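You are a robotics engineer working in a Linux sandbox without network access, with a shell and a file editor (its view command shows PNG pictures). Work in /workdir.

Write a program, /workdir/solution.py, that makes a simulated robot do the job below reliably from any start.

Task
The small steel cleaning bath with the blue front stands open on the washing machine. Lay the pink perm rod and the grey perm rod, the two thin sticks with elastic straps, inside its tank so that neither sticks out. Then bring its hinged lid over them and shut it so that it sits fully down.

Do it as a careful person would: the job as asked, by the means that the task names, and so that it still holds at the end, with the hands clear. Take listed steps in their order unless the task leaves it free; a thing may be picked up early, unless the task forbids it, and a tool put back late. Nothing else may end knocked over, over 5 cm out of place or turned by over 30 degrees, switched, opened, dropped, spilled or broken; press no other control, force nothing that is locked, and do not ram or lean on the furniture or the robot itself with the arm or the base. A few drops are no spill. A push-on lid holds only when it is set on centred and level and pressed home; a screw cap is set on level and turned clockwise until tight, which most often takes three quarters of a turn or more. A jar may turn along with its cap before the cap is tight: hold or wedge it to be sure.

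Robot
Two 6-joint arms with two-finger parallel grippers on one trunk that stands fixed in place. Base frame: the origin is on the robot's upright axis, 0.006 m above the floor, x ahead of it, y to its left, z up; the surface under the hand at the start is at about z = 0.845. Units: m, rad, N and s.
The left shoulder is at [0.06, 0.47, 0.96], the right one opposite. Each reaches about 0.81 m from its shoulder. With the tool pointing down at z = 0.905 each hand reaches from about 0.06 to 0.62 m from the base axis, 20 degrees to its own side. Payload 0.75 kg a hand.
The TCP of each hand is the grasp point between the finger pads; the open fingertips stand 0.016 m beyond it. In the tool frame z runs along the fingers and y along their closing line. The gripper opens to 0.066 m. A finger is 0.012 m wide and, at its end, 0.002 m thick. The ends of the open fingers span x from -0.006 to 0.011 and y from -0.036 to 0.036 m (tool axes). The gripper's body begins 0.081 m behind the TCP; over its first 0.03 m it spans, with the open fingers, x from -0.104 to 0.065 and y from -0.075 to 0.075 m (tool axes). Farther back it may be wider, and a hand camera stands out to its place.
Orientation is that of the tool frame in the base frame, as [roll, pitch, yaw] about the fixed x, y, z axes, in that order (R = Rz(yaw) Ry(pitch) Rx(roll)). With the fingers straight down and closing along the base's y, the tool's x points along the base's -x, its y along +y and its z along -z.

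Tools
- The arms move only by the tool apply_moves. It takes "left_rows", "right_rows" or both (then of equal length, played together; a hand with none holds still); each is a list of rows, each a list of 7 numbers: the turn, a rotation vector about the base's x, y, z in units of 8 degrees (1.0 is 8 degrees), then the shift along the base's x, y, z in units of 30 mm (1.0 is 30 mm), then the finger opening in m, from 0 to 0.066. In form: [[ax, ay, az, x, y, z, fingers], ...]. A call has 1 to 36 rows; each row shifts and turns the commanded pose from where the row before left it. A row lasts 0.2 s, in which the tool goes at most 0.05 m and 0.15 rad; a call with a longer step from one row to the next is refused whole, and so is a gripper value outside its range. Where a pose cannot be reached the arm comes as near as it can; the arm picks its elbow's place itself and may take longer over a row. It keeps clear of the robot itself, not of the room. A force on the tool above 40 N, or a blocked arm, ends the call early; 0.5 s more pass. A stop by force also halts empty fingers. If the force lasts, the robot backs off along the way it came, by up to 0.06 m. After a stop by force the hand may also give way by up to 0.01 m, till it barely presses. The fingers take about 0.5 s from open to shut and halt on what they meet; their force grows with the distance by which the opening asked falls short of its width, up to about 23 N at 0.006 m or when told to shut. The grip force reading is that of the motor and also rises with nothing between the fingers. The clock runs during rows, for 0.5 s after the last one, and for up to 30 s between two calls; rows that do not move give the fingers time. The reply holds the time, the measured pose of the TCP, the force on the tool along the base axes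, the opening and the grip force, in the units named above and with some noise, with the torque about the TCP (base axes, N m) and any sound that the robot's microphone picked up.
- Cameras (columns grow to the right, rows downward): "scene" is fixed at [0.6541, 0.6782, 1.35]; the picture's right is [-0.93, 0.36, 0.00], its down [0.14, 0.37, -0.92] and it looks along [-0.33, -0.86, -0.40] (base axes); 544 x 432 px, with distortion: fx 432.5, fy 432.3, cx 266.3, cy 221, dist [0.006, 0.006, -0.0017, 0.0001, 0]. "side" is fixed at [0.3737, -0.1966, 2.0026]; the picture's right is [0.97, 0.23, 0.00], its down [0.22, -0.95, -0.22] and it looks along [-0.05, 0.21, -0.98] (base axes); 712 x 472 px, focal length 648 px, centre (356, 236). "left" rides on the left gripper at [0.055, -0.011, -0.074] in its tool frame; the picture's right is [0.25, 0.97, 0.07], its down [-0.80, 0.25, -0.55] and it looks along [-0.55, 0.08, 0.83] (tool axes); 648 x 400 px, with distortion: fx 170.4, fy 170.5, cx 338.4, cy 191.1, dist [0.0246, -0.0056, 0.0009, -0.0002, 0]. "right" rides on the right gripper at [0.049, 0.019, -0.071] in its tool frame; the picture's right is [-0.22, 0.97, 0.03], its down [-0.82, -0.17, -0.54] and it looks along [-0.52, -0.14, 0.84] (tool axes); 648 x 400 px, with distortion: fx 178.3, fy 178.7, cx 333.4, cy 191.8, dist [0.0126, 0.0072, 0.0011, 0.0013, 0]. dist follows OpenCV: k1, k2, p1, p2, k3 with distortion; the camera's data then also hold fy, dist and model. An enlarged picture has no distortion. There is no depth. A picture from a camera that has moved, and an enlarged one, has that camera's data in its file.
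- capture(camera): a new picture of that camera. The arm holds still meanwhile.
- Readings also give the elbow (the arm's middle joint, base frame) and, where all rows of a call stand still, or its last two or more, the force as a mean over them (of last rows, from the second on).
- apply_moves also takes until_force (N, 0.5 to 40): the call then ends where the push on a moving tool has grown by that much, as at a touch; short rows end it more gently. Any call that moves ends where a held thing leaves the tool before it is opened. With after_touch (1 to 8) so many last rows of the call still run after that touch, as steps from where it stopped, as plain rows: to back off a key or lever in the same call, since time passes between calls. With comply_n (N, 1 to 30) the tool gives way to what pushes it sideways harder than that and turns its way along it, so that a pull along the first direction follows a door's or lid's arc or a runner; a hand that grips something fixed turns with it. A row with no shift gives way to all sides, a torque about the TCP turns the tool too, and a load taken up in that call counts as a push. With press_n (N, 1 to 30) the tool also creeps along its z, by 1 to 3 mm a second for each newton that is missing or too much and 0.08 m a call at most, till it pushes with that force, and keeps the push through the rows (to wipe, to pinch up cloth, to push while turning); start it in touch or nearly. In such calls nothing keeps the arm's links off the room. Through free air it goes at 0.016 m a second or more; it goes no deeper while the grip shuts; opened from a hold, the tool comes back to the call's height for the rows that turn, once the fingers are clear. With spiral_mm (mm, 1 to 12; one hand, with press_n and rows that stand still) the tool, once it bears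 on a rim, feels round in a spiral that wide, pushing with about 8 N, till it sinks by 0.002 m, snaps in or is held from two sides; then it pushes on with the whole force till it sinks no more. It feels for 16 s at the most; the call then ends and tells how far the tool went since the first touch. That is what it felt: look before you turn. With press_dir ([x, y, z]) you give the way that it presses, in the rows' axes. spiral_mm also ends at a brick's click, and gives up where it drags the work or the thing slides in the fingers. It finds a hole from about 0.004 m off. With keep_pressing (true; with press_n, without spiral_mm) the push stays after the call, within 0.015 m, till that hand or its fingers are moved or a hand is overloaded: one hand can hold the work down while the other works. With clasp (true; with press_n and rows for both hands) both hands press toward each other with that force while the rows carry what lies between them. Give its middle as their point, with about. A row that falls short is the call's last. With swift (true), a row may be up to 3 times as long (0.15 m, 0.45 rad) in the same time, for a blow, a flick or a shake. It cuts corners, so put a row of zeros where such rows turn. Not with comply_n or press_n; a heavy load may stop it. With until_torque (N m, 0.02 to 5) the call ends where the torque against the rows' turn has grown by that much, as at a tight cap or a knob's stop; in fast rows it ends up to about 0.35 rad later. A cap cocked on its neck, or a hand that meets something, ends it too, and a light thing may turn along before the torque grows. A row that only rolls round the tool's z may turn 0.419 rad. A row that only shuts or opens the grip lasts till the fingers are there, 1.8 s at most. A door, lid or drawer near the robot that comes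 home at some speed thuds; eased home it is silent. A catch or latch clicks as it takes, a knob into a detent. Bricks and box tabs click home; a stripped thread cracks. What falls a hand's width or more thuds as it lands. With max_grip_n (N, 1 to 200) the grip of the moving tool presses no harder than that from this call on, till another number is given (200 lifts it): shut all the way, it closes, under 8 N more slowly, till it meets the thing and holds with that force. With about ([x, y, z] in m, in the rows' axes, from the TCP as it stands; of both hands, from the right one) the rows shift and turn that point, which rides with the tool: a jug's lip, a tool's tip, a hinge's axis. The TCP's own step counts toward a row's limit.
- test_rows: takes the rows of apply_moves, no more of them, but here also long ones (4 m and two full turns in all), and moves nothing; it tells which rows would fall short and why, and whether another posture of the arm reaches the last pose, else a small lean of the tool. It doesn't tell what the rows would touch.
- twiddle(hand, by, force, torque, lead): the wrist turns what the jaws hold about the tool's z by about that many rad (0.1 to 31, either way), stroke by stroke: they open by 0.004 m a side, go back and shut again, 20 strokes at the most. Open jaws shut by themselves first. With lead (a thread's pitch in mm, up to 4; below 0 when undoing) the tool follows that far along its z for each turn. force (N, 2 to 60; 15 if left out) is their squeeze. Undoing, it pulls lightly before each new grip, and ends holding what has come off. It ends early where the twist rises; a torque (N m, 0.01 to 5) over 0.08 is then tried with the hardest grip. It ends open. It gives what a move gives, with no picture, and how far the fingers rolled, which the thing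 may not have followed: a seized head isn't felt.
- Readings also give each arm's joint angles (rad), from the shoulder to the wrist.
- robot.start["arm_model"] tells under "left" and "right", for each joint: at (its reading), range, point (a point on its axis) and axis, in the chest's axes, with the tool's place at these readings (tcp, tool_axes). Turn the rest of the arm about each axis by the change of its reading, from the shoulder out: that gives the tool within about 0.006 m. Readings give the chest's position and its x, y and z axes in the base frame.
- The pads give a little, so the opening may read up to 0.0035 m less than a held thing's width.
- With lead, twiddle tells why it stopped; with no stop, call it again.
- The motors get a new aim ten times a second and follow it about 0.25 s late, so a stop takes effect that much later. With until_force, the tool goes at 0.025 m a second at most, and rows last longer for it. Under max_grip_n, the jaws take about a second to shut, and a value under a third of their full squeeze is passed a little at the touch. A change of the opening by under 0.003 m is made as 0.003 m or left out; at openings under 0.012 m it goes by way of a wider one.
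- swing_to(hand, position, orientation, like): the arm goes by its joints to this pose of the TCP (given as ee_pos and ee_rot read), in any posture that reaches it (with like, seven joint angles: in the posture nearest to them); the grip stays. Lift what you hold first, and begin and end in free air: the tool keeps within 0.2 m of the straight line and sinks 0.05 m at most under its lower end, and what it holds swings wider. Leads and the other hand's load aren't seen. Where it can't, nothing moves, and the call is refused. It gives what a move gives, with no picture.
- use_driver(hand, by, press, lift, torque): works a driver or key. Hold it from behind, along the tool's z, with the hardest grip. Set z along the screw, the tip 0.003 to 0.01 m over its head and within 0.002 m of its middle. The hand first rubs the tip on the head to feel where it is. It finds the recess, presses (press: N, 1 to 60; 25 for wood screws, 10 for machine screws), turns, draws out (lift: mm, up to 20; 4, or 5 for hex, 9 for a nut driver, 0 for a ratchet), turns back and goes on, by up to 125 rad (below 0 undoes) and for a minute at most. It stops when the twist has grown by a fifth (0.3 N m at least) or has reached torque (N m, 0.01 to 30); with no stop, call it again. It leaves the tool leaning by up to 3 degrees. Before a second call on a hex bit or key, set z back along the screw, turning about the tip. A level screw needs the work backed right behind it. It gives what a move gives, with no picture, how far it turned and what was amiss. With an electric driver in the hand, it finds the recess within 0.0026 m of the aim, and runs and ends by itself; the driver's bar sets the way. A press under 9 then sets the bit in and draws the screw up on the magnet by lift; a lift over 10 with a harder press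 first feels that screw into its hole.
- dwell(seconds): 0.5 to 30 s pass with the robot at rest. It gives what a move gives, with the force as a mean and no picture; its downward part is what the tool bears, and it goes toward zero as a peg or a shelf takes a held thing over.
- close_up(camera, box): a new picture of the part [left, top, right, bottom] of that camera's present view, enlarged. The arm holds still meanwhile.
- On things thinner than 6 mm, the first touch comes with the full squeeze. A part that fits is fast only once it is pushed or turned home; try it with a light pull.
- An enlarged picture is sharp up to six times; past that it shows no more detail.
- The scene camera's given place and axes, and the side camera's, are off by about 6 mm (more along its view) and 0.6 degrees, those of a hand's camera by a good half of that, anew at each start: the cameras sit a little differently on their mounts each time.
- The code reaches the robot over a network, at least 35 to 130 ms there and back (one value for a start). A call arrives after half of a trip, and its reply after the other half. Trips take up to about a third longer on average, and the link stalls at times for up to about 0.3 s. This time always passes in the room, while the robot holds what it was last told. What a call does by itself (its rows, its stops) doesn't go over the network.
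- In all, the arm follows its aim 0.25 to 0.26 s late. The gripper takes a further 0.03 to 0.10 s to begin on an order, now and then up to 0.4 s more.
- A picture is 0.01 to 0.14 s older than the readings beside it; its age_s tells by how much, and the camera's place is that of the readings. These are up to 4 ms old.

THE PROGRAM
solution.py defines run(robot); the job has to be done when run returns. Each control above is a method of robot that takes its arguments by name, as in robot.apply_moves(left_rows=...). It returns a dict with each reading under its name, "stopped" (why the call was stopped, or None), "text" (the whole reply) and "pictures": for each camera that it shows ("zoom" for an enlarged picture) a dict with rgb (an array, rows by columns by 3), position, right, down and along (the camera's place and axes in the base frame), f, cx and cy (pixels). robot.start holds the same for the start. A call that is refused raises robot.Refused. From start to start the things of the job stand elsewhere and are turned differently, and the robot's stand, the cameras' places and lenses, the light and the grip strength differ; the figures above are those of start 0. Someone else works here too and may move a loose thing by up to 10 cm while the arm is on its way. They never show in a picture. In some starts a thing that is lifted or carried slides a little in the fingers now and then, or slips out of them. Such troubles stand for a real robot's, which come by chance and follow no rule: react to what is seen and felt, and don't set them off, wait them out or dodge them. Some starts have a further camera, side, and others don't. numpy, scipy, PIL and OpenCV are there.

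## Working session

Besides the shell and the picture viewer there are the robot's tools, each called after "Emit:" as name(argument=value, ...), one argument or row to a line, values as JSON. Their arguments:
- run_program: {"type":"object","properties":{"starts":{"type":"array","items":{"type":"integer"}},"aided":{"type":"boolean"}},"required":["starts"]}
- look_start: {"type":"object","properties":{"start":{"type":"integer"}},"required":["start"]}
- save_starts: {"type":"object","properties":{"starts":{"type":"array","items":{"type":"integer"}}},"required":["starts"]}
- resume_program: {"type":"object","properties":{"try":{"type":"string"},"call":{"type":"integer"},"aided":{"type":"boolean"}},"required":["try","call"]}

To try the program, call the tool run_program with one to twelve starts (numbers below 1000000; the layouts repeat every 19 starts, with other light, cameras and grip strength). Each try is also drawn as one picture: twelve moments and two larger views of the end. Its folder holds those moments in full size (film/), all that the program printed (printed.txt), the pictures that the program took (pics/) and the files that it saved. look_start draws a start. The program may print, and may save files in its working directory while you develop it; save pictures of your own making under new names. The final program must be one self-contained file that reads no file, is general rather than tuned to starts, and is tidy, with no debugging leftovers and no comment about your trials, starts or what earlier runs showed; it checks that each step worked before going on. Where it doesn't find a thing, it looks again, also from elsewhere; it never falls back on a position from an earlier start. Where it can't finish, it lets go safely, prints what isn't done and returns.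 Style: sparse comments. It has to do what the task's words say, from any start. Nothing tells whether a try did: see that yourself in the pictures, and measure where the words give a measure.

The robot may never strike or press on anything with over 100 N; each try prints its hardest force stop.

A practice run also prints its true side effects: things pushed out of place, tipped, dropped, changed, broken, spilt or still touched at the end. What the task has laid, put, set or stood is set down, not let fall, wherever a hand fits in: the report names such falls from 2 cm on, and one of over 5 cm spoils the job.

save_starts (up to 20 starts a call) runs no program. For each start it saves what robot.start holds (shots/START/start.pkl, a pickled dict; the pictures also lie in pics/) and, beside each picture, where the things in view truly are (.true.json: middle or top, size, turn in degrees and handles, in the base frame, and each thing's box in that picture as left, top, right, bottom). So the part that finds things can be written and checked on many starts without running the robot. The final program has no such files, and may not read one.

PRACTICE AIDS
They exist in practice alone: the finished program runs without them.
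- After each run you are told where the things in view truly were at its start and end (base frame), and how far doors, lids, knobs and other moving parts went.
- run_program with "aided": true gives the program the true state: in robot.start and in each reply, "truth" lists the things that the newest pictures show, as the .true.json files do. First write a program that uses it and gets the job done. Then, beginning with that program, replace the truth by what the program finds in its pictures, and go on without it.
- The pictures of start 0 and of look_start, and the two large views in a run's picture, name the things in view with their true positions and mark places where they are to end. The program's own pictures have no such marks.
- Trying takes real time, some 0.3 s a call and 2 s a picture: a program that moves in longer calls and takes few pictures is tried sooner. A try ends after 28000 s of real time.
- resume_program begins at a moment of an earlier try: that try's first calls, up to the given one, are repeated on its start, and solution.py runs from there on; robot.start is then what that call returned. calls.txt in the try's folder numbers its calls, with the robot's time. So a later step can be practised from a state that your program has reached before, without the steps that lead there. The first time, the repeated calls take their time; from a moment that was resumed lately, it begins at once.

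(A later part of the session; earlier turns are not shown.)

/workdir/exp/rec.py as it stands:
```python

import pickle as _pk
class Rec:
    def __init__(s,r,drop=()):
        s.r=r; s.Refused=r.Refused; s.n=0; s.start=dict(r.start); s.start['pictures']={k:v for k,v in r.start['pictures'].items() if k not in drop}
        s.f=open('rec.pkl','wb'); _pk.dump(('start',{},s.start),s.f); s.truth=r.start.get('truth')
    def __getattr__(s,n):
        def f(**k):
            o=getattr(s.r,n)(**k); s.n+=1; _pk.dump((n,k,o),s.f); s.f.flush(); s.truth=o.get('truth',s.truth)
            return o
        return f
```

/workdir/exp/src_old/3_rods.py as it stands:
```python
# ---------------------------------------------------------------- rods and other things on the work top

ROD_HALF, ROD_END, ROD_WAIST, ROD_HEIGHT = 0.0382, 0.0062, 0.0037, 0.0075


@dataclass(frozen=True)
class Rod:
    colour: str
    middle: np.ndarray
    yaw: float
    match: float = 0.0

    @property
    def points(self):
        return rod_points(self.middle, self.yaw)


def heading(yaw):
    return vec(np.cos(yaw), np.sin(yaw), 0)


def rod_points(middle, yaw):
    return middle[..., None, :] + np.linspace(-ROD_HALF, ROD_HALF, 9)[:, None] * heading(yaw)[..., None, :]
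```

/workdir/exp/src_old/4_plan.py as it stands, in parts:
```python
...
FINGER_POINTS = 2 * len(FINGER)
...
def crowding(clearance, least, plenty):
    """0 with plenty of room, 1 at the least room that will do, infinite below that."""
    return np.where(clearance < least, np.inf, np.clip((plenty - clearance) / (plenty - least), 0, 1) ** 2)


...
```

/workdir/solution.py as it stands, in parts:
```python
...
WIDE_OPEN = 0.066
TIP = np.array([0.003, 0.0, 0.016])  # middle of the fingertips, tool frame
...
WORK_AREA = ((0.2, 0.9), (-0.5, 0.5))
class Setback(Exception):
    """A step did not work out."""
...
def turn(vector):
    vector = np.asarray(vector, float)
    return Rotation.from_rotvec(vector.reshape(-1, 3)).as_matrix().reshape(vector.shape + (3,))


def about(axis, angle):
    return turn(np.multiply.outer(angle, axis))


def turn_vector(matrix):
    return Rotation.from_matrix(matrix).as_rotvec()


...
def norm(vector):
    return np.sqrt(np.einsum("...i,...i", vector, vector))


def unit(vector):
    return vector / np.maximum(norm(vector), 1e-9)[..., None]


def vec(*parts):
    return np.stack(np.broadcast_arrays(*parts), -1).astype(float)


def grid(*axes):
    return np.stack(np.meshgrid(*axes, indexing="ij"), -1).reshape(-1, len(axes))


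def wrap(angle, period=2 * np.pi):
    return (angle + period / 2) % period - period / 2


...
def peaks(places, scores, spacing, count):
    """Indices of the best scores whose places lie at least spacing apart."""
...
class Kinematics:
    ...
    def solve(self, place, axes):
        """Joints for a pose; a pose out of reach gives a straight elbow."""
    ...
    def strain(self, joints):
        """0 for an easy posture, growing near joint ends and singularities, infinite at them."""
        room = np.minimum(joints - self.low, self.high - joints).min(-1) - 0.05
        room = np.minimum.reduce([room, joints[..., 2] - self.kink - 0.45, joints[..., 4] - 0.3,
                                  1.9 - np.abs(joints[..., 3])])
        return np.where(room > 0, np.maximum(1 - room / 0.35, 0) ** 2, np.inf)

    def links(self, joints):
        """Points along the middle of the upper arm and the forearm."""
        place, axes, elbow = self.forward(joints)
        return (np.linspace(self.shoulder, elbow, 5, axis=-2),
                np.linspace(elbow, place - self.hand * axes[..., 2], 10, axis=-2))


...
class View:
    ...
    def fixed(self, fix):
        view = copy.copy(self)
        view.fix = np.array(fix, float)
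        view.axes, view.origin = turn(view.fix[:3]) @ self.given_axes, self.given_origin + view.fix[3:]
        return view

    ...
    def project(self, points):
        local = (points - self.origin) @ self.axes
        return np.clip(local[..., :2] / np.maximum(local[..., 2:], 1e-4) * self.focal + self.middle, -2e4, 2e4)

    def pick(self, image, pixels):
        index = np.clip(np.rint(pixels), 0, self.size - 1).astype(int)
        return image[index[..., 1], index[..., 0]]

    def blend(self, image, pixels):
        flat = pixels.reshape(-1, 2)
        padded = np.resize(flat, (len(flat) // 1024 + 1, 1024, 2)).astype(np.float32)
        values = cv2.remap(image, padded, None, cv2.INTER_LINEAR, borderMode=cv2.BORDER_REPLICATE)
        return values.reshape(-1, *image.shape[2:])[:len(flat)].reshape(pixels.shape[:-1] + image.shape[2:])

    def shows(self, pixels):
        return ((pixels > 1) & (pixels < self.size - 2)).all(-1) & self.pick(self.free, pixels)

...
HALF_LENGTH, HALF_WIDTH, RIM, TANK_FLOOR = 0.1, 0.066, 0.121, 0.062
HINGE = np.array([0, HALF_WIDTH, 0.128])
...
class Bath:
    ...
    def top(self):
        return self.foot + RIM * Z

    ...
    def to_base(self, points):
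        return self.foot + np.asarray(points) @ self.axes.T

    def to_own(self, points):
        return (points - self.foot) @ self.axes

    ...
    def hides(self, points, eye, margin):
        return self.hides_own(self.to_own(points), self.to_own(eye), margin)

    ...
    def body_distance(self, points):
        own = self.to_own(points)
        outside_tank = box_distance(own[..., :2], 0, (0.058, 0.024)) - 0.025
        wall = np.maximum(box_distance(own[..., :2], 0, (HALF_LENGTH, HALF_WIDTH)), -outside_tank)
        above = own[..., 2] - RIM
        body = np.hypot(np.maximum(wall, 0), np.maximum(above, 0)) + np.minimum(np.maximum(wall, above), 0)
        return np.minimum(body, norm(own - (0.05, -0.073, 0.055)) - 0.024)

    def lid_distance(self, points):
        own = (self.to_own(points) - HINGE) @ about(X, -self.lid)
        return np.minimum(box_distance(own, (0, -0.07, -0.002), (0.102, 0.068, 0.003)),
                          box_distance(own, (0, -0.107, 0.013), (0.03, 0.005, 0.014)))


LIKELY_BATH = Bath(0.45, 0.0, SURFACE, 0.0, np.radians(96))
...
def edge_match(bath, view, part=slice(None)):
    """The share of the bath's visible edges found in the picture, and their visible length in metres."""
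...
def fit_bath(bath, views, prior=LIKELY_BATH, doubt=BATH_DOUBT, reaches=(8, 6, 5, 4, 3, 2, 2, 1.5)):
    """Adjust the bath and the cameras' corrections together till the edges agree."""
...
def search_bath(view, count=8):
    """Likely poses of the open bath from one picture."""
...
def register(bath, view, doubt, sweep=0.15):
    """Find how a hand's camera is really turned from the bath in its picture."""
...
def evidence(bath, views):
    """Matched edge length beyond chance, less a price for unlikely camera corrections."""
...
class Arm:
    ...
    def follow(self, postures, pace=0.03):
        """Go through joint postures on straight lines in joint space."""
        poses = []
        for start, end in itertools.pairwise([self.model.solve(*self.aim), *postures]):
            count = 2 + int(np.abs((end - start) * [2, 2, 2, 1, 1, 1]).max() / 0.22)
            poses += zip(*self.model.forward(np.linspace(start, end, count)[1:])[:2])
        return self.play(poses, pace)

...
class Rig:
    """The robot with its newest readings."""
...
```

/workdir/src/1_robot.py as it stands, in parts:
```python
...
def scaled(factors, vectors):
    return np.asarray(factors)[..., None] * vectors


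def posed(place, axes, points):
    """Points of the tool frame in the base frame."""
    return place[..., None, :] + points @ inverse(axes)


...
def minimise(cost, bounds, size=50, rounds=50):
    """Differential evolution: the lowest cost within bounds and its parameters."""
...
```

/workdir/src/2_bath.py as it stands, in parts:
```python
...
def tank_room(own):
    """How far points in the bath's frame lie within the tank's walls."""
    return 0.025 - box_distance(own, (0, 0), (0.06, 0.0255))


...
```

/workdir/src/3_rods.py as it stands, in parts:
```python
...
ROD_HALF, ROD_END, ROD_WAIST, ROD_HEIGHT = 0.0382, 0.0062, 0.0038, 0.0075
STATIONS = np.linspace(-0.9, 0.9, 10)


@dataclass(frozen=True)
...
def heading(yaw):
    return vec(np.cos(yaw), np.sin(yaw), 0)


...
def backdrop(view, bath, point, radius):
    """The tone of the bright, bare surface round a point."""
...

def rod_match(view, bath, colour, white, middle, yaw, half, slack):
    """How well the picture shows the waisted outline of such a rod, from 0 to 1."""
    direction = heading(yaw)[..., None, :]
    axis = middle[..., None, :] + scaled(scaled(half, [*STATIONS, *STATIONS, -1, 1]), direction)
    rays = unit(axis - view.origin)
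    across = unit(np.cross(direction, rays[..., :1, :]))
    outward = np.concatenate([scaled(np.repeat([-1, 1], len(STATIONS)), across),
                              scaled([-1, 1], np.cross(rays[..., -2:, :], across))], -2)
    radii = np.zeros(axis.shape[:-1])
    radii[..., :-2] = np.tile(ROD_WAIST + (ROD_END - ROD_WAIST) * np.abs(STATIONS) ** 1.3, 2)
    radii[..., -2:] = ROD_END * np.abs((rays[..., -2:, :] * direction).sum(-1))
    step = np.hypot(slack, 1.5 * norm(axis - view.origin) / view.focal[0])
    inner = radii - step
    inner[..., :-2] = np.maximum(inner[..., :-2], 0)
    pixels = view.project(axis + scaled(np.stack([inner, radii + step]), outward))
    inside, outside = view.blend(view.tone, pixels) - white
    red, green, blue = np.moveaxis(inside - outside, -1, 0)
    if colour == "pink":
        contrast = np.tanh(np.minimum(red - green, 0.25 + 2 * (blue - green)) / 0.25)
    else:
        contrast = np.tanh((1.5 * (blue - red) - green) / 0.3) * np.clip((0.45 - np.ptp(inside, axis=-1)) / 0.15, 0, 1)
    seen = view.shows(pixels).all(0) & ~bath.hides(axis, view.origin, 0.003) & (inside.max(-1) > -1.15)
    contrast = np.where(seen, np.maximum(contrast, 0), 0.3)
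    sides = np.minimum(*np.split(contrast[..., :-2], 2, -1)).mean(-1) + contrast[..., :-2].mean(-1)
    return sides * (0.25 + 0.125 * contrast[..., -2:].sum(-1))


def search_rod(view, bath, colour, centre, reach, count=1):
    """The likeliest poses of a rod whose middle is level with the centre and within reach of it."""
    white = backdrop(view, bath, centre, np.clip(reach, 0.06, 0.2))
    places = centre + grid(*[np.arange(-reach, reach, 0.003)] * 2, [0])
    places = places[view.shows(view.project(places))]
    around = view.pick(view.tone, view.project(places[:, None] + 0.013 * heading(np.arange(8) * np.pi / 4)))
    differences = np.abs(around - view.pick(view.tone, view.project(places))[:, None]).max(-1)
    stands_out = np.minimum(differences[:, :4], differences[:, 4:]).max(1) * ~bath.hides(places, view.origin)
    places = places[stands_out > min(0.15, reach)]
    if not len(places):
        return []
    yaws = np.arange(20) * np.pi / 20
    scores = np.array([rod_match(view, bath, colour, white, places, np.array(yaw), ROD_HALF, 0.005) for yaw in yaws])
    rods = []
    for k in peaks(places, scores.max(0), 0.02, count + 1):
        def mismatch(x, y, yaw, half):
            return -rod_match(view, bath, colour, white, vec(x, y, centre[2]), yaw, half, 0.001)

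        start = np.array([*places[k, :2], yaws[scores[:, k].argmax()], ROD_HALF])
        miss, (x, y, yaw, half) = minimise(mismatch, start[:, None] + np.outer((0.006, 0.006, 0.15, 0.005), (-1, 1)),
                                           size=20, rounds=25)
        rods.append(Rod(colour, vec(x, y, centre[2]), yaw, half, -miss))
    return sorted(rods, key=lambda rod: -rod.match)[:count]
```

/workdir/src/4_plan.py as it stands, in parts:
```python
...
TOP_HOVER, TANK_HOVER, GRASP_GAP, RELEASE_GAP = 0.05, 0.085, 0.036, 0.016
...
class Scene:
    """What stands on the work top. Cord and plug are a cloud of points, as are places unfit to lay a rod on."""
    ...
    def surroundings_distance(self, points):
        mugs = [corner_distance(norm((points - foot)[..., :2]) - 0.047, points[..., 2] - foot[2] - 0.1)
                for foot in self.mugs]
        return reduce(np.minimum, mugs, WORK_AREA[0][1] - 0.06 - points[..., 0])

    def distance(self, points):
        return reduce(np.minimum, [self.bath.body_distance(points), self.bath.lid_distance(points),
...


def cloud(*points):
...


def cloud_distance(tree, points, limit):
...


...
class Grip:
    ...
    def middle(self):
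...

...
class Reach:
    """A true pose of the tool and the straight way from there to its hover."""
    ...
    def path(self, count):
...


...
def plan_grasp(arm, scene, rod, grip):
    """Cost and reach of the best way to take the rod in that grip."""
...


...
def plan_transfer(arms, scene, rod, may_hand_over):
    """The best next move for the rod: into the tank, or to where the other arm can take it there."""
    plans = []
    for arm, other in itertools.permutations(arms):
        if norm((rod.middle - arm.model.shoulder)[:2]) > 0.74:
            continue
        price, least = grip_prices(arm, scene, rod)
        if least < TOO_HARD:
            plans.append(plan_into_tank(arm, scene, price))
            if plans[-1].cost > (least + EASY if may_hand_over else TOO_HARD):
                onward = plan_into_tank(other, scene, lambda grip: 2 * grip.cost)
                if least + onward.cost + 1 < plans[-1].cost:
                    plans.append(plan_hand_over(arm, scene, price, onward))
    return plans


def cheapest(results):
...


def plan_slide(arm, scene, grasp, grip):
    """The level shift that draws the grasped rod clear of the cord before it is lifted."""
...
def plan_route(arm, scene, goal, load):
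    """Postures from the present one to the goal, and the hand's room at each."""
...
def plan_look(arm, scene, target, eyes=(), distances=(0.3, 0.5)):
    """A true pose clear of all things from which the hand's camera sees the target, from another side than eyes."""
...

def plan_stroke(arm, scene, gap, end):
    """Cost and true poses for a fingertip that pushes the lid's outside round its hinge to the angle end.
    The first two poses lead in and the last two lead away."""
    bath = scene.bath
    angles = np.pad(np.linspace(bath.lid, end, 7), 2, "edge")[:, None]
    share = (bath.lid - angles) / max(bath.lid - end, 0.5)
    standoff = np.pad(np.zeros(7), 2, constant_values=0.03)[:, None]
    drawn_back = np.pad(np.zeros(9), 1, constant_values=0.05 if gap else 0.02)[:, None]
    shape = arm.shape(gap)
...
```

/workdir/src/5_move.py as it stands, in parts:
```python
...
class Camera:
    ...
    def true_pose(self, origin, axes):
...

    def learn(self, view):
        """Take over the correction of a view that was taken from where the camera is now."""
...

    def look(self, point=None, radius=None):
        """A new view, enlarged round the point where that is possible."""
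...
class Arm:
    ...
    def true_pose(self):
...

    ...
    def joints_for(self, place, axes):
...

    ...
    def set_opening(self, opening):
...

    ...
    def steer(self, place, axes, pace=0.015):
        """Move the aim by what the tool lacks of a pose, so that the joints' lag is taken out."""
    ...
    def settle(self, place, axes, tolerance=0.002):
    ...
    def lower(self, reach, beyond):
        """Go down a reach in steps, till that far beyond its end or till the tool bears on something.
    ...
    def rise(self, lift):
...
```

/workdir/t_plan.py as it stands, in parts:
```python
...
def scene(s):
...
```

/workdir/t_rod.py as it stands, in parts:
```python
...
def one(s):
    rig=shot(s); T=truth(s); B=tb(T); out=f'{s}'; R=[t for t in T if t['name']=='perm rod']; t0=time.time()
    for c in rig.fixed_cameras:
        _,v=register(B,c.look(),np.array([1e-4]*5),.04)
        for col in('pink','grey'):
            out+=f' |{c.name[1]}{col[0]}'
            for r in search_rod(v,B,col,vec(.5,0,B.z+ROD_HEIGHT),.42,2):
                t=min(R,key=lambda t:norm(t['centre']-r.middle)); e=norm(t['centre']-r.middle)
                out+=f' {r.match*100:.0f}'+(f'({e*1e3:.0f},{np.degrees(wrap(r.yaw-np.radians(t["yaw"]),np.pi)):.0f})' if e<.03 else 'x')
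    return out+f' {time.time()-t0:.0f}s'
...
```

View /workdir/v/a.png

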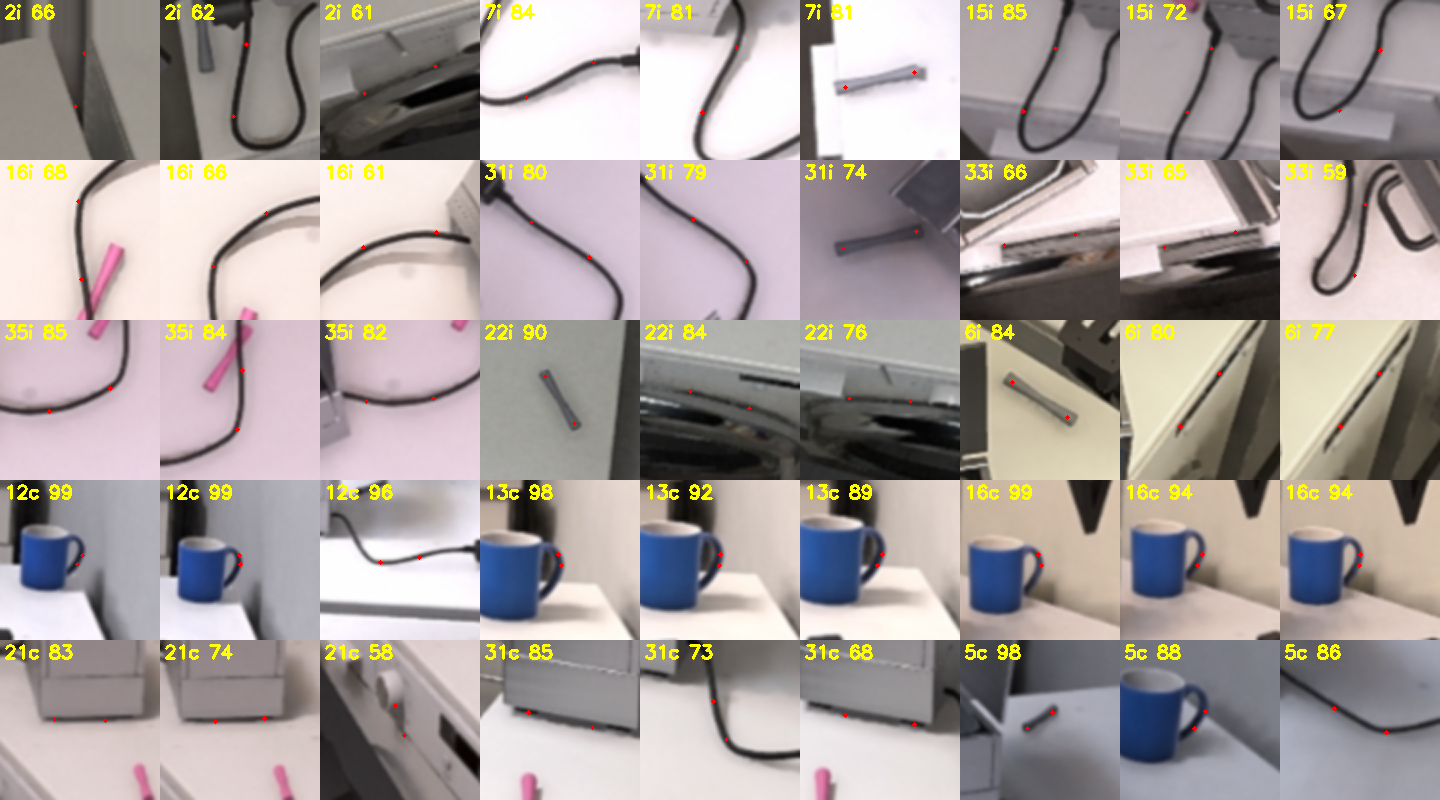

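```bash
cd /workdir && python - <<'EOF'
p='src/3_rods.py'; s=open(p).read()
a=s.index('def rod_match'); b=s.index('def search_rod')
s=s[:a]+'''def rod_match(view, bath, colour, white, middle, yaw, half, slack):
    """How well the picture shows the waisted outline of such a rod, from 0 to 1."""
    def contrast(core, inner, outer):
        pixels = view.project(np.stack(np.broadcast_arrays(core, inner, outer)))
        centre, inside, outside = view.blend(view.tone, pixels) - white
        red, green, blue = np.moveaxis(inside - outside, -1, 0)
        if colour == "pink":
            strength = np.tanh(np.minimum(red - green, 0.25 + 2 * (blue - green)) / 0.25)
        else:
            strength = np.tanh((1.5 * (blue - red) - green) / 0.3) * np.clip((0.4 - np.ptp(centre, axis=-1)) / 0.12, 0, 1)
        black = np.minimum(centre.max(-1), outside.max(-1)) < BLACK
        return np.where(view.shows(pixels).all(0) & ~black & ~bath.hides(core, view.origin, 0.004), strength.clip(0), 0.35)

    direction = heading(yaw)[..., None, :]
    rays = unit(middle - view.origin)[..., None, :]
    across = unit(np.cross(direction, rays))
    step = np.hypot(slack, 1.5 * norm(middle - view.origin) / view.focal[0])[..., None]
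    axis = middle[..., None, :] + scaled(scaled(half, STATIONS), direction)
    radii = ROD_WAIST + (ROD_END - ROD_WAIST) * np.abs(STATIONS) ** 1.3
    sides, ends = [], []
    for sign in (-1, 1):
        sides.append(contrast(axis, axis + scaled((radii - step).clip(0), sign * across),
                              axis + scaled(radii + step, sign * across)))
        end = middle[..., None, :] + scaled(scaled(half, [sign]), direction)
        ray = unit(end - view.origin)
        cap, outward = ROD_END * np.abs((ray * direction).sum(-1)), sign * np.cross(ray, across)
        within = end + scaled(cap - step, outward)
        beyond = end + scaled(cap + 1.3 * step, outward) + scaled(np.linspace(-0.008, 0.008, 5), across)
        ends.append(contrast(within, within, beyond).min(-1))
    return (2 * np.minimum(*sides) + sum(sides)).mean(-1) / 4 * (0.4 + 0.3 * sum(ends))


'''+s[b:]
s=s.replace("STATIONS = np.linspace(-0.9, 0.9, 10)\n","STATIONS = np.linspace(-0.9, 0.9, 10)\nBLACK = -1.15  # tone against the bare top\n")
s+='''def aligned(view, seen, rod):
    """The view, corrected so that the rod seen in it lies where the rod is known to be."""
    twist = about(Z, wrap(rod.yaw - seen.yaw, np.pi))
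    origin = rod.middle + twist @ (view.origin - seen.middle)
    return view.fixed([*turn_vector(twist @ turn(view.fix[:3])), *(origin - view.given_origin)])


def find_cord(views, bath, rod):
    """Points near the rod that look like cord or plug in every view that shows them."""
    points = rod.middle + grid(*[np.arange(-0.12, 0.121, 0.004)] * 2, np.arange(-0.002, 0.13, 0.004))
    points = points[tank_room(bath.to_own(points)) < -0.02]
    support = np.zeros(len(points))
    for view in views:
        scale = view.scale(rod.middle)
        black = ((view.tone - backdrop(view, bath, rod.middle, 0.08)).max(-1) < BLACK + 0.15).astype(np.uint8)
        broad = cv2.morphologyEx(black, cv2.MORPH_OPEN, np.ones((int(0.06 * scale) | 1,) * 2, np.uint8))
        pixels = view.project(points)
        seen = view.shows(pixels) & ~bath.hides(points, view.origin, 0.004)
        near_black, near_broad = (view.pick(cv2.distanceTransform(1 - mask, cv2.DIST_L2, 3), pixels) < reach * scale
                                  for mask, reach in ((black, 0.002 + 0.02 * norm(points - rod.middle)), (broad, 0.02)))
        keep = near_black | ~seen
        points, support = points[keep], (support + (seen & ~near_broad))[keep]
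    return points[support >= min(len(views), 2)]


def find_mugs(views, bath):
    """Feet of coloured, upright things about as big as a mug."""
    feet = grid(np.arange(*WORK_AREA[0], 0.008), np.arange(*WORK_AREA[1], 0.008), [bath.z])
    feet = feet[tank_room(bath.to_own(feet)) < -0.045]
    sweep, height = grid(np.linspace(-1.1, 1.1, 6), np.linspace(0.012, 0.085, 5)).T
    scores = np.zeros(len(feet))
    for view in views:
        facing = np.arctan2(*(view.origin - feet).T[1::-1])
        wall = feet[:, None] + 0.04 * heading(facing[:, None] + sweep) + scaled(height, Z)
        pixels = view.project(wall)
        tones = view.pick(view.tone, pixels) - backdrop(view, bath, bath.foot, 0.2)
        seen = view.shows(pixels) & ~bath.hides(wall + 0.3 * unit(wall - view.origin), view.origin, 0.005)
        scores += (seen * np.where(tones[..., 2] - tones[..., 0] > 0.45, 1, -1)).mean(1)
    return [feet[k] for k in peaks(feet, np.where(scores > 0.4, scores, -np.inf), 0.15, 2)]


def find_unfit(views, bath):
    """Points at the height of the top where it is not seen to be bare."""
    points = grid(np.arange(0.15, 0.75, 0.006), np.arange(-0.32, 0.32, 0.006), [bath.z])
    bare, marked = np.zeros((2, len(points)), bool)
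    for view in views:
        pixels = view.project(points)
        seen = view.shows(pixels) & ~bath.hides(points, view.origin, 0.008)
        odd = np.abs(view.pick(view.tone, pixels) - backdrop(view, bath, bath.foot, 0.17)).max(-1) > 0.5
        bare, marked = bare | seen, marked | seen & odd
    return points[marked | ~bare]


'''
open(p,'w').write(s)

p='src/4_plan.py'; s=open(p).read()
a=s.index('def plan_stroke')
s=s[:a]+'''def plan_stroke(arm, scene, end):
    """Cost and true poses for shut fingertips that push the lid's outside round its hinge to the angle end.
    The first pose leads in and the last leads away."""
    bath, shape = scene.bath, arm.shape(0)
    angles = np.pad(np.linspace(bath.lid, end, 7), 1, "edge")[:, None]
    standoff = np.pad(np.full(7, 0.002), 1, constant_values=0.035)[:, None]
    wanted = np.minimum(0.35 * norm(shape - TIP) - 0.006, 0.03)

    def poses(across, radius, forward, sideways, roll, more_forward, more_sideways):
        swing = vec(forward + (angles - end) * more_forward, sideways + (angles - end) * more_sideways, 0)
        axes = turn(swing) @ about(Z, roll) @ about(Y, np.pi)
        touch = bath.to_base(HINGE + np.einsum("...ij,...j", about(-X, angles), vec(across, -radius, standoff)))
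        return touch - axes @ TIP, axes

    def cost(across, radius, *attitude):
        place, axes = poses(across, radius, *attitude)
        points, joints = posed(place, axes, shape), arm.joints_for(place, axes)
        forearm = arm.model.links(joints)[1]
        forearm_room = np.minimum(bath.lid_distance(forearm, angles), bath.body_distance(forearm)).min(-1)
        room = np.minimum(bath.body_distance(points[..., FINGER_POINTS:, :]).min(-1),
                          scene.surroundings_distance(points).min(-1))
        return ((1.5 * arm.model.strain(joints) + crowding(forearm_room, 0.05, 0.075) + crowding(room, 0.015, 0.035)
                 + 2 * crowding((bath.lid_distance(points, angles) - wanted).min(-1), -0.012, 0)).max(0)
                + crowding(np.minimum(0.101 - np.abs(across), 0.137 - radius), 0.016, 0.034) + 10 * (0.12 - radius)
                + 0.5 * norm(vec(*attitude[3:])) ** 2 + (end == 0) * (1 + axes[-1, :, 2, 2]))

    total, numbers = cheapest(
        minimise(cost, [side, (0.07, 0.12), (-1.4, 1.4), (-1.4, 1.4), (-np.pi, np.pi), (-0.7, 0.7), (-0.7, 0.7)], size=30)
        for side in ((-0.084, -0.055), (0.055, 0.084)))
    place, axes = poses(*numbers[:, None])
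    return total, arm, list(zip(place[:, 0], axes[:, 0]))


'''
s=s.replace("    return plans\n","    return min(plans, key=lambda plan: plan.cost, default=None)\n")
open(p,'w').write(s)
EOF
cat > src/6_job.py <<'EOF'
# ---------------------------------------------------------------- the job

GOOD_BATH, GOOD_ROD = 0.5, 0.55
KNOWN_BATH = np.array([1e-4] * 4 + [0.1])
SEARCH_SPOTS = [(0.42, 0.22), (0.62, 0.18), (0.33, 0.04), (0.45, 0.38), (0.66, 0.02), (0.66, 0.36)]


def note(*words):
    pass


class Job:
    def __init__(self, robot):
        self.rig = Rig(robot)
        self.scene = None
        self.views = []
        self.stowed = {}
        self.busy = None

    @property
    def bath(self):
        return self.scene.bath

    def nearest_arm(self, point):
        return min(self.rig.arms, key=lambda arm: norm(point - arm.model.shoulder))

    def lookout(self, arm, point=None):
        """A high posture, facing a point or straight ahead."""
        ahead = X if point is None else point - arm.model.shoulder
        return np.array([arm.model.sense * np.arctan2(ahead[1], ahead[0]), -0.35, 1.3, 0, 1.45, 0])

    def travel(self, arm, pose, load=np.zeros((0, 3))):
        self.engage(arm)
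        postures, room = plan_route(arm, self.scene, arm.joints_for(*pose), load)
        note("route room", room.min(), room[0], room[-1])
        arm.follow(postures)

    def engage(self, arm):
        """Only one arm at a time is over the top."""
        if self.busy not in (None, arm):
            self.busy.follow(plan_route(self.busy, self.scene, self.lookout(self.busy), np.zeros((0, 3)))[0])
        self.busy = arm

    def find_bath(self):
        for arm in self.rig.arms:
            arm.follow(np.linspace(arm.model.solve(*arm.pose), self.lookout(arm), 15))
        views = [camera.look() for camera in self.rig.fixed_cameras]
        guesses = [guess for view in views for guess in search_bath(view)]
        fits = sorted((fit_bath(guess, views) for guess in guesses), key=lambda fit: -evidence(*fit))
        fits += [fit_bath(replace(bath, yaw=bath.yaw + np.pi, lid=LIKELY_BATH.lid), cameras) for bath, cameras in fits[:3]]
        bath, views = max(fits, key=lambda fit: evidence(*fit))
        views = [register(bath, view, KNOWN_BATH, 0.04)[1] for view in views]
        bath, views = fit_bath(bath, views)
        note("bath", bath, [edge_match(bath, view) for view in views])
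        for view in views:
            view.camera.learn(view)
        self.scene = Scene(bath, find_mugs(views, bath), cloud(), cloud(), cloud())
        for arm in self.rig.arms:
            self.travel(arm, plan_look(arm, self.scene, bath.top, distances=(0.36, 0.5)))
            views.append(self.check_bath(arm, 0.3, 0.15))
        self.engage(None)
        self.scene.mugs, self.scene.unfit = find_mugs(views, bath), cloud(find_unfit(views, bath) + ROD_HEIGHT * Z)
        note("mugs", self.scene.mugs)

    def check_bath(self, arm, radius=0.18, sweep=0.08):
        bath, view = register(self.bath, arm.camera.look(self.bath.top, radius), KNOWN_BATH, sweep)
        note("register", arm.name, edge_match(bath, view), np.degrees(view.fix[:3]), view.fix[3:] * 1e3, "lid", np.degrees(bath.lid))
        arm.camera.learn(view)
        return view

    def search_views(self):
        self.engage(None)
        for camera in reversed(self.rig.fixed_cameras):
            yield camera.look(), vec(0.5, 0, self.bath.z + ROD_HEIGHT), 0.42
        for (x, y), side in itertools.product(SEARCH_SPOTS, (1, -1)):
            spot = vec(x, side * y, self.bath.z + ROD_HEIGHT)
            arm = self.nearest_arm(spot)
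            self.travel(arm, plan_look(arm, self.scene, spot, distances=(0.42, 0.55)))
            yield arm.camera.look(spot, 0.18), spot, 0.22

    def spot_rod(self, camera, rod, radius=0.13):
        view = camera.look(rod.middle, radius)
        found = search_rod(view, self.bath, rod.colour, rod.middle, 0.03)
        note("spot", camera.name, found)
        return (found[0] if found and found[0].match > GOOD_ROD else None), view

    def find_rod(self, colour):
        for view, centre, reach in self.search_views():
            guesses = [rod for rod in search_rod(view, self.bath, colour, centre, reach, 3) if rod.match > 0.42]
            for guess in guesses:
                rod, close_view = self.spot_rod(view.camera, guess)
                if rod:
                    rod = self.inspect(rod, close_view)
                    if rod:
                        return rod
                    break
        raise Setback(f"the {colour} rod is not to be seen")

    def inspect(self, first, first_view):
        """Confirm a rod from above and map the cord round it."""
        arm, rod, views = self.nearest_arm(first.middle), first, [first_view]
        eyes = [first_view.origin]
        for _ in range(3):
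            self.travel(arm, plan_look(arm, self.scene, rod.middle, eyes))
            seen, view = self.spot_rod(arm.camera, rod)
            eyes.append(view.origin)
            if seen:
                if len(views) == 1 and unit(view.origin - rod.middle)[2] * seen.match > unit(eyes[0] - rod.middle)[2] * rod.match + 0.1:
                    rod, views = seen, [aligned(first_view, first, replace(seen, yaw=first.yaw))]
                views.append(aligned(view, seen, rod))
                arm.camera.learn(views[-1])
                self.scene.cord = cloud(find_cord(views, self.bath, rod))
                note("cord", self.scene.cord.n, cloud_distance(self.scene.cord, rod.points, 1).min())
                if self.scene.cord.n < 5:
                    break
        return rod if len(views) > 1 else None

    def pick_up(self, arm, rod, grip):
        _, grasp = plan_grasp(arm, self.scene, rod, grip)
        self.travel(arm, grasp.hover)
        for _ in range(3):
            arm.settle(*grasp.hover)
            seen, view = self.spot_rod(arm.camera, rod, 0.08)
            if not seen or norm(seen.middle - rod.middle) > 0.025 or abs(wrap(seen.yaw - rod.yaw, np.pi)) > 0.2:
                raise Setback(f"the {rod.colour} rod is not where it was")
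            note("hover off", (seen.middle - rod.middle) * 1e3, np.degrees(wrap(seen.yaw - rod.yaw, np.pi)), seen.half, rod.half)
            arm.camera.learn(aligned(view, seen, rod))
            if norm(seen.middle - rod.middle) < 0.006:
                break
        arm.set_opening(GRASP_GAP)
        left = arm.lower(grasp, 0.025)
        note("touch", left)
        arm.set_opening(0)
        note("gap", arm.gap)
        if not 0.002 < arm.gap < 0.016:
            raise Setback(f"the {rod.colour} rod is not between the fingers")
        slide = plan_slide(arm, self.scene, grasp, grip)
        note("slide", slide)
        if slide.any():
            arm.rise(slide + 0.004 * Z)
        arm.rise(grasp.lift * 1.5)

    def lay_down(self, plan):
        arm, drop = plan.arm, plan.drop
        if plan.into_tank:
            postures, room = plan_route(arm, self.scene, arm.joints_for(*drop.hover), plan.grip.points)
            note("carry room", room * 1e3)
            arm.follow(postures[:max(np.flatnonzero(room > 0.028), default=1) + 1])
            self.check_bath(arm)
        self.travel(arm, drop.hover, plan.grip.points)
        arm.settle(*drop.hover)
        if plan.into_tank:
            self.check_bath(arm)
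            arm.settle(*drop.hover)
        left = arm.lower(drop, 0.003)
        note("drop left", left, (arm.true_pose[0] - drop.place) * 1e3, "gap", arm.gap)
        arm.set_opening(RELEASE_GAP if plan.into_tank else GRASP_GAP)
        arm.rise(drop.lift)
        arm.set_opening(WIDE_OPEN)

    def stow(self, colour):
        may_hand_over = True
        for _ in range(3):
            rod = self.find_rod(colour)
            note("rod", rod)
            plan = plan_transfer(self.rig.arms, self.scene, rod, may_hand_over)
            note("plan", plan.arm.name, plan.cost, plan.grip, plan.into_tank,
                 self.scene.distance(posed(*plan.drop.path(4), plan.arm.shape(RELEASE_GAP))).min())
            self.pick_up(plan.arm, rod, plan.grip)
            self.lay_down(plan)
            if plan.into_tank:
                view = self.check_bath(plan.arm)
                found = search_rod(view, self.bath, colour, self.bath.foot + (TANK_FLOOR + ROD_HEIGHT) * Z, 0.07)
                note("in tank", found)
                self.scene.laid = cloud(posed(plan.drop.place, plan.drop.axes, plan.grip.points))
                self.travel(plan.arm, plan_look(plan.arm, self.scene, self.bath.foot + TANK_FLOOR * Z))
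                self.check_bath(plan.arm)
                return
            may_hand_over = False

    def push_lid(self):
        end = 0.8 if self.bath.lid > 1.2 else 0
        cost, arm, poses = cheapest(plan_stroke(arm, self.scene, end) for arm in self.rig.arms)
        note("stroke", arm.name, cost)
        arm.set_opening(0)
        self.travel(arm, poses[0])
        arm.settle(*poses[0])
        for pose in poses[1:-2]:
            arm.steer(*pose)
        if end:
            arm.steer(*poses[-2])
        else:
            note("lid left", arm.lower(Reach(*poses[-2], poses[-3][0] - poses[-2][0]), 0.02))
        arm.rise(poses[-1][0] - poses[-2][0])
        self.scene.bath = replace(self.bath, lid=end)
        self.travel(arm, plan_look(arm, self.scene, self.bath.top + 0.02 * Z))
        arm.set_opening(WIDE_OPEN)
        self.check_bath(arm)


def run(robot):
    job = Job(robot)
    job.find_bath()
    for colour in ("pink", "grey"):
        job.stow(colour)
    job.push_lid()
    job.push_lid()
    job.engage(None)
    for camera in job.rig.fixed_cameras:
        camera.look(job.bath.top, 0.15)
EOF
cat > exp/wrap.py <<'EOF'

import time as _t, traceback as _tb
_run = run
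def _fmt(w):
    if isinstance(w,(float,np.floating)): return f'{w:.4g}'
    if isinstance(w,np.ndarray): return np.array2string(w,precision=3 if np.abs(w).max(initial=0)<1.5 else 1,suppress_small=True,max_line_width=300)
    if isinstance(w,Rod): return f'<{w.colour} {_fmt(w.middle)} {np.degrees(w.yaw):.0f} h{w.half*1e3:.1f} m{w.match:.2f}>'
    if isinstance(w,Bath): return f'<bath {_fmt(w.foot)} {np.degrees(w.yaw):.1f} lid {np.degrees(w.lid):.1f}>'
    if isinstance(w,Grip): return f'<off {w.offset*1e3:.0f} pitch {np.degrees(w.pitch):.0f}>'
    if isinstance(w,(list,tuple)): return '('+' '.join(map(_fmt,w))+')'
    return str(w)
def run(robot):
    global note, REC
    REC = robot = Rec(robot, drop=DROP); f=open('log.txt','w'); t0=_t.time()
    def note(*w): print(f'{robot.n:3d} {_t.time()-t0:3.0f}s',*map(_fmt,w),file=f,flush=True)
    try: _run(robot)
    except Exception as e:
        note(_tb.format_exc()); print('EXC',repr(e))
    note('end')
EOF
cat > build.sh <<'EOF'
#!/bin/bash
# dev build: ./build.sh [side]  (argument = camera to hide)
cd /workdir; (cat src/*.py exp/rec.py; echo "DROP=('$1',)"; cat exp/wrap.py) > solution.py; python -m py_compile solution.py
EOF
chmod +x build.sh; ./build.sh; export OMP_NUM_THREADS=1 OPENBLAS_NUM_THREADS=1; python t_rod.py 2 7 15 16 31 33 35 12 13 21
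```

```text
2 |cp 80(12,7) 65(3,4) |cg 81(5,4) 68x |ip 89(2,-1) 34(16,-0) |ig 52x 49x 14s
7 |cp 90(5,0) 33(14,0) |cg 95(10,1) 79x |ip 81(3,-0) 27(16,-2) |ig 81(4,1) 52x 13s
15 |cp 84(3,-0) 45(8,2) |cg 90(1,0) 52(15,-0) |ip 92(2,0) 46(14,0) |ig 64(2,0) 52x 11s
16 |cp 87(7,0) 41(21,25) |cg 87(24,7) 71x |ip 86(2,0) 37(18,0) |ig 54(5,-6) 46x 10s
31 |cp 91(4,-0) 55(10,-2) |cg 75x 54(11,2) |ip 90(0,0) 32(16,-1) |ig 78(3,-0) 55x 10s
33 |cp 62(5,-0) 59(7,14) |cg 84(4,0) 47x |ip 91(3,1) 34(15,2) |ig 63x 60x 9s
35 |cp 45(17,-29) 33x |cg 91(7,3) 56x |ip 92(4,1) 37(21,2) |ig 67x 60x 11s
12 |cp 89(1,-0) 75(12,0) |cg 96(6,7) 94(14,8) |ip 88(0,0) 33(16,-5) |ig 89(6,0) 84(3,1) 12s
13 |cp 77(15,-7) 60(26,-5) |cg 87(12,-2) 50x |ip 88(3,-0) 32(17,1) |ig 94(4,-0) 80(10,1) 11s
21 |cp 91(2,-1) 58(14,-1) |cg 76x 69x |ip 83(4,-0) 31(13,-1) |ig 71(5,-2) 43(13,-4) 9s
```

Emit:
run_program(
  starts=[1,5],
  aided=true,
)

```text
start 1: the program ran to its end; ended at 208 s after 96 calls; force stops 0; side effects: none; picture: runs/008_start1/film.png
truly, at the start (base frame, m): perm rod middle [0.479, -0.167, 0.854], turned 180.0 degrees; ultrasonic bath middle [0.385, 0.02, 0.908], turned -83.0 degrees; perm rod middle [0.532, 0.329, 0.854], turned -101.0 degrees; ultrasonic bath lid middle [0.454, 0.029, 1.044], turned to 94.4 degrees (shut 0.0, open 100.0); ultrasonic bath timer middle [0.316, -0.039, 0.901], turned to 0.0 degrees (shut 0.0, open 240.0); tumble dryer program dial middle [0.233, -0.541, 0.773], turned to -0.0 degrees (shut 0.0, open 315.0); tumble dryer water tank middle [0.314, -0.357, 0.765], slid to 0.0 (shut 0.0, open 0.2); washer program dial middle [0.247, 0.099, 0.773], turned to -0.0 degrees (shut 0.0, open 315.0)
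truly, at the end (base frame, m): perm rod middle [0.381, 0.005, 0.938], turned -160.0 degrees; ultrasonic bath middle [0.384, 0.019, 0.908], turned -83.0 degrees; perm rod middle [0.532, 0.329, 0.854], turned -101.0 degrees; ultrasonic bath lid middle [0.454, 0.027, 1.044], turned to 94.4 degrees (shut 0.0, open 100.0); washer soap drawer middle [0.336, 0.28, 0.766], slid to 0.0 (shut 0.0, open 0.2); mug middle [0.74, 0.212, 0.894], turned 31.0 degrees; washer program dial middle [0.247, 0.099, 0.773], turned to -0.0 degrees (shut 0.0, open 315.0); ultrasonic bath timer middle [0.315, -0.04, 0.901], turned to 0.0 degrees (shut 0.0, open 240.0); ultrasonic bath plug middle [0.643, -0.073, 0.866], turned -89.0 degrees; ultrasonic bath cord middle [0.524, -0.101, 0.861]
truly, parts that move: ultrasonic bath lid turns from 0 (shut) to 100 (open) degrees: 94.4 at the start, 94.4 to 94.4 on the way, 94.4 at the end; ultrasonic bath timer turns from 0 (shut) to 240 (open) degrees: 0 at the start, 0 to 0 on the way, 0 at the end; tumble dryer program dial turns from 0 (shut) to 315 (open) degrees: -0 at the start, -0 to -0 on the way, -0 at the end; tumble dryer water tank slides from 0 (shut) to 200 (open) mm: 0 at the start, 0 to 0 on the way, 0 at the end; washer program dial turns from 0 (shut) to 315 (open) degrees: -0 at the start, -0 to -0 on the way, -0 at the end; washer start button slides from 0 (shut) to 2 (open) mm: -0 at the start, -0 to -0 on the way, -0 at the end; washer power button slides from 0 (shut) to 2 (open) mm: -0 at the start, -0 to -0 on the way, -0 at the end; washer soap drawer slides from 0 (shut) to 200 (open) mm: 0 at the start, 0 to 0 on the way, 0 at the end
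EXC Setback('the grey rod is not where it was')

start 5: the program ran to its end; ended at 343 s after 184 calls; force stops 0; side effects: none; picture: runs/008_start5/film.png
truly, at the start (base frame, m): perm rod middle [0.395, -0.317, 0.852], turned -180.0 degrees; ultrasonic bath middle [0.355, 0.008, 0.906], turned -91.0 degrees; perm rod middle [0.59, 0.162, 0.852], turned 36.0 degrees; ultrasonic bath lid middle [0.426, 0.006, 1.043], turned to 95.5 degrees (shut 0.0, open 100.0); ultrasonic bath timer middle [0.278, -0.041, 0.9], turned to 0.0 degrees (shut 0.0, open 240.0); ultrasonic bath cord middle [0.514, -0.154, 0.861]; washer program dial middle [0.279, -0.015, 0.772], turned to -0.0 degrees (shut 0.0, open 315.0); washer power button middle [0.275, -0.17, 0.756], slid to -0.0 (shut 0.0, open 0.002); washer start button middle [0.267, -0.275, 0.756], slid to -0.0 (shut 0.0, open 0.002)
truly, at the end (base frame, m): perm rod middle [0.35, -0.01, 0.937], turned -1.0 degrees; ultrasonic bath middle [0.355, 0.007, 0.906], turned -91.0 degrees; perm rod middle [0.353, 0.03, 0.937], turned -1.0 degrees; ultrasonic bath lid middle [0.351, 0.008, 0.972], turned to -0.0 degrees (shut 0.0, open 100.0)
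truly, parts that move: ultrasonic bath lid turns from 0 (shut) to 100 (open) degrees: 95.5 at the start, -0 to 95.6 on the way, -0 at the end; ultrasonic bath timer turns from 0 (shut) to 240 (open) degrees: 0 at the start, 0 to 0 on the way, 0 at the end; washer program dial turns from 0 (shut) to 315 (open) degrees: -0 at the start, -0 to -0 on the way, -0 at the end; washer power button slides from 0 (shut) to 2 (open) mm: -0 at the start, -0 to -0 on the way, -0 at the end; washer start button slides from 0 (shut) to 2 (open) mm: -0 at the start, -0 to -0 on the way, -0 at the end; washer soap drawer slides from 0 (shut) to 200 (open) mm: 0 at the start, 0 to 0 on the way, 0 at the end; tumble dryer water tank slides from 0 (shut) to 200 (open) mm: 0 at the start, 0 to 0 on the way, 0 at the end; tumble dryer program dial turns from 0 (shut) to 315 (open) degrees: -0 at the start, -0 to -0 on the way, -0 at the end
```

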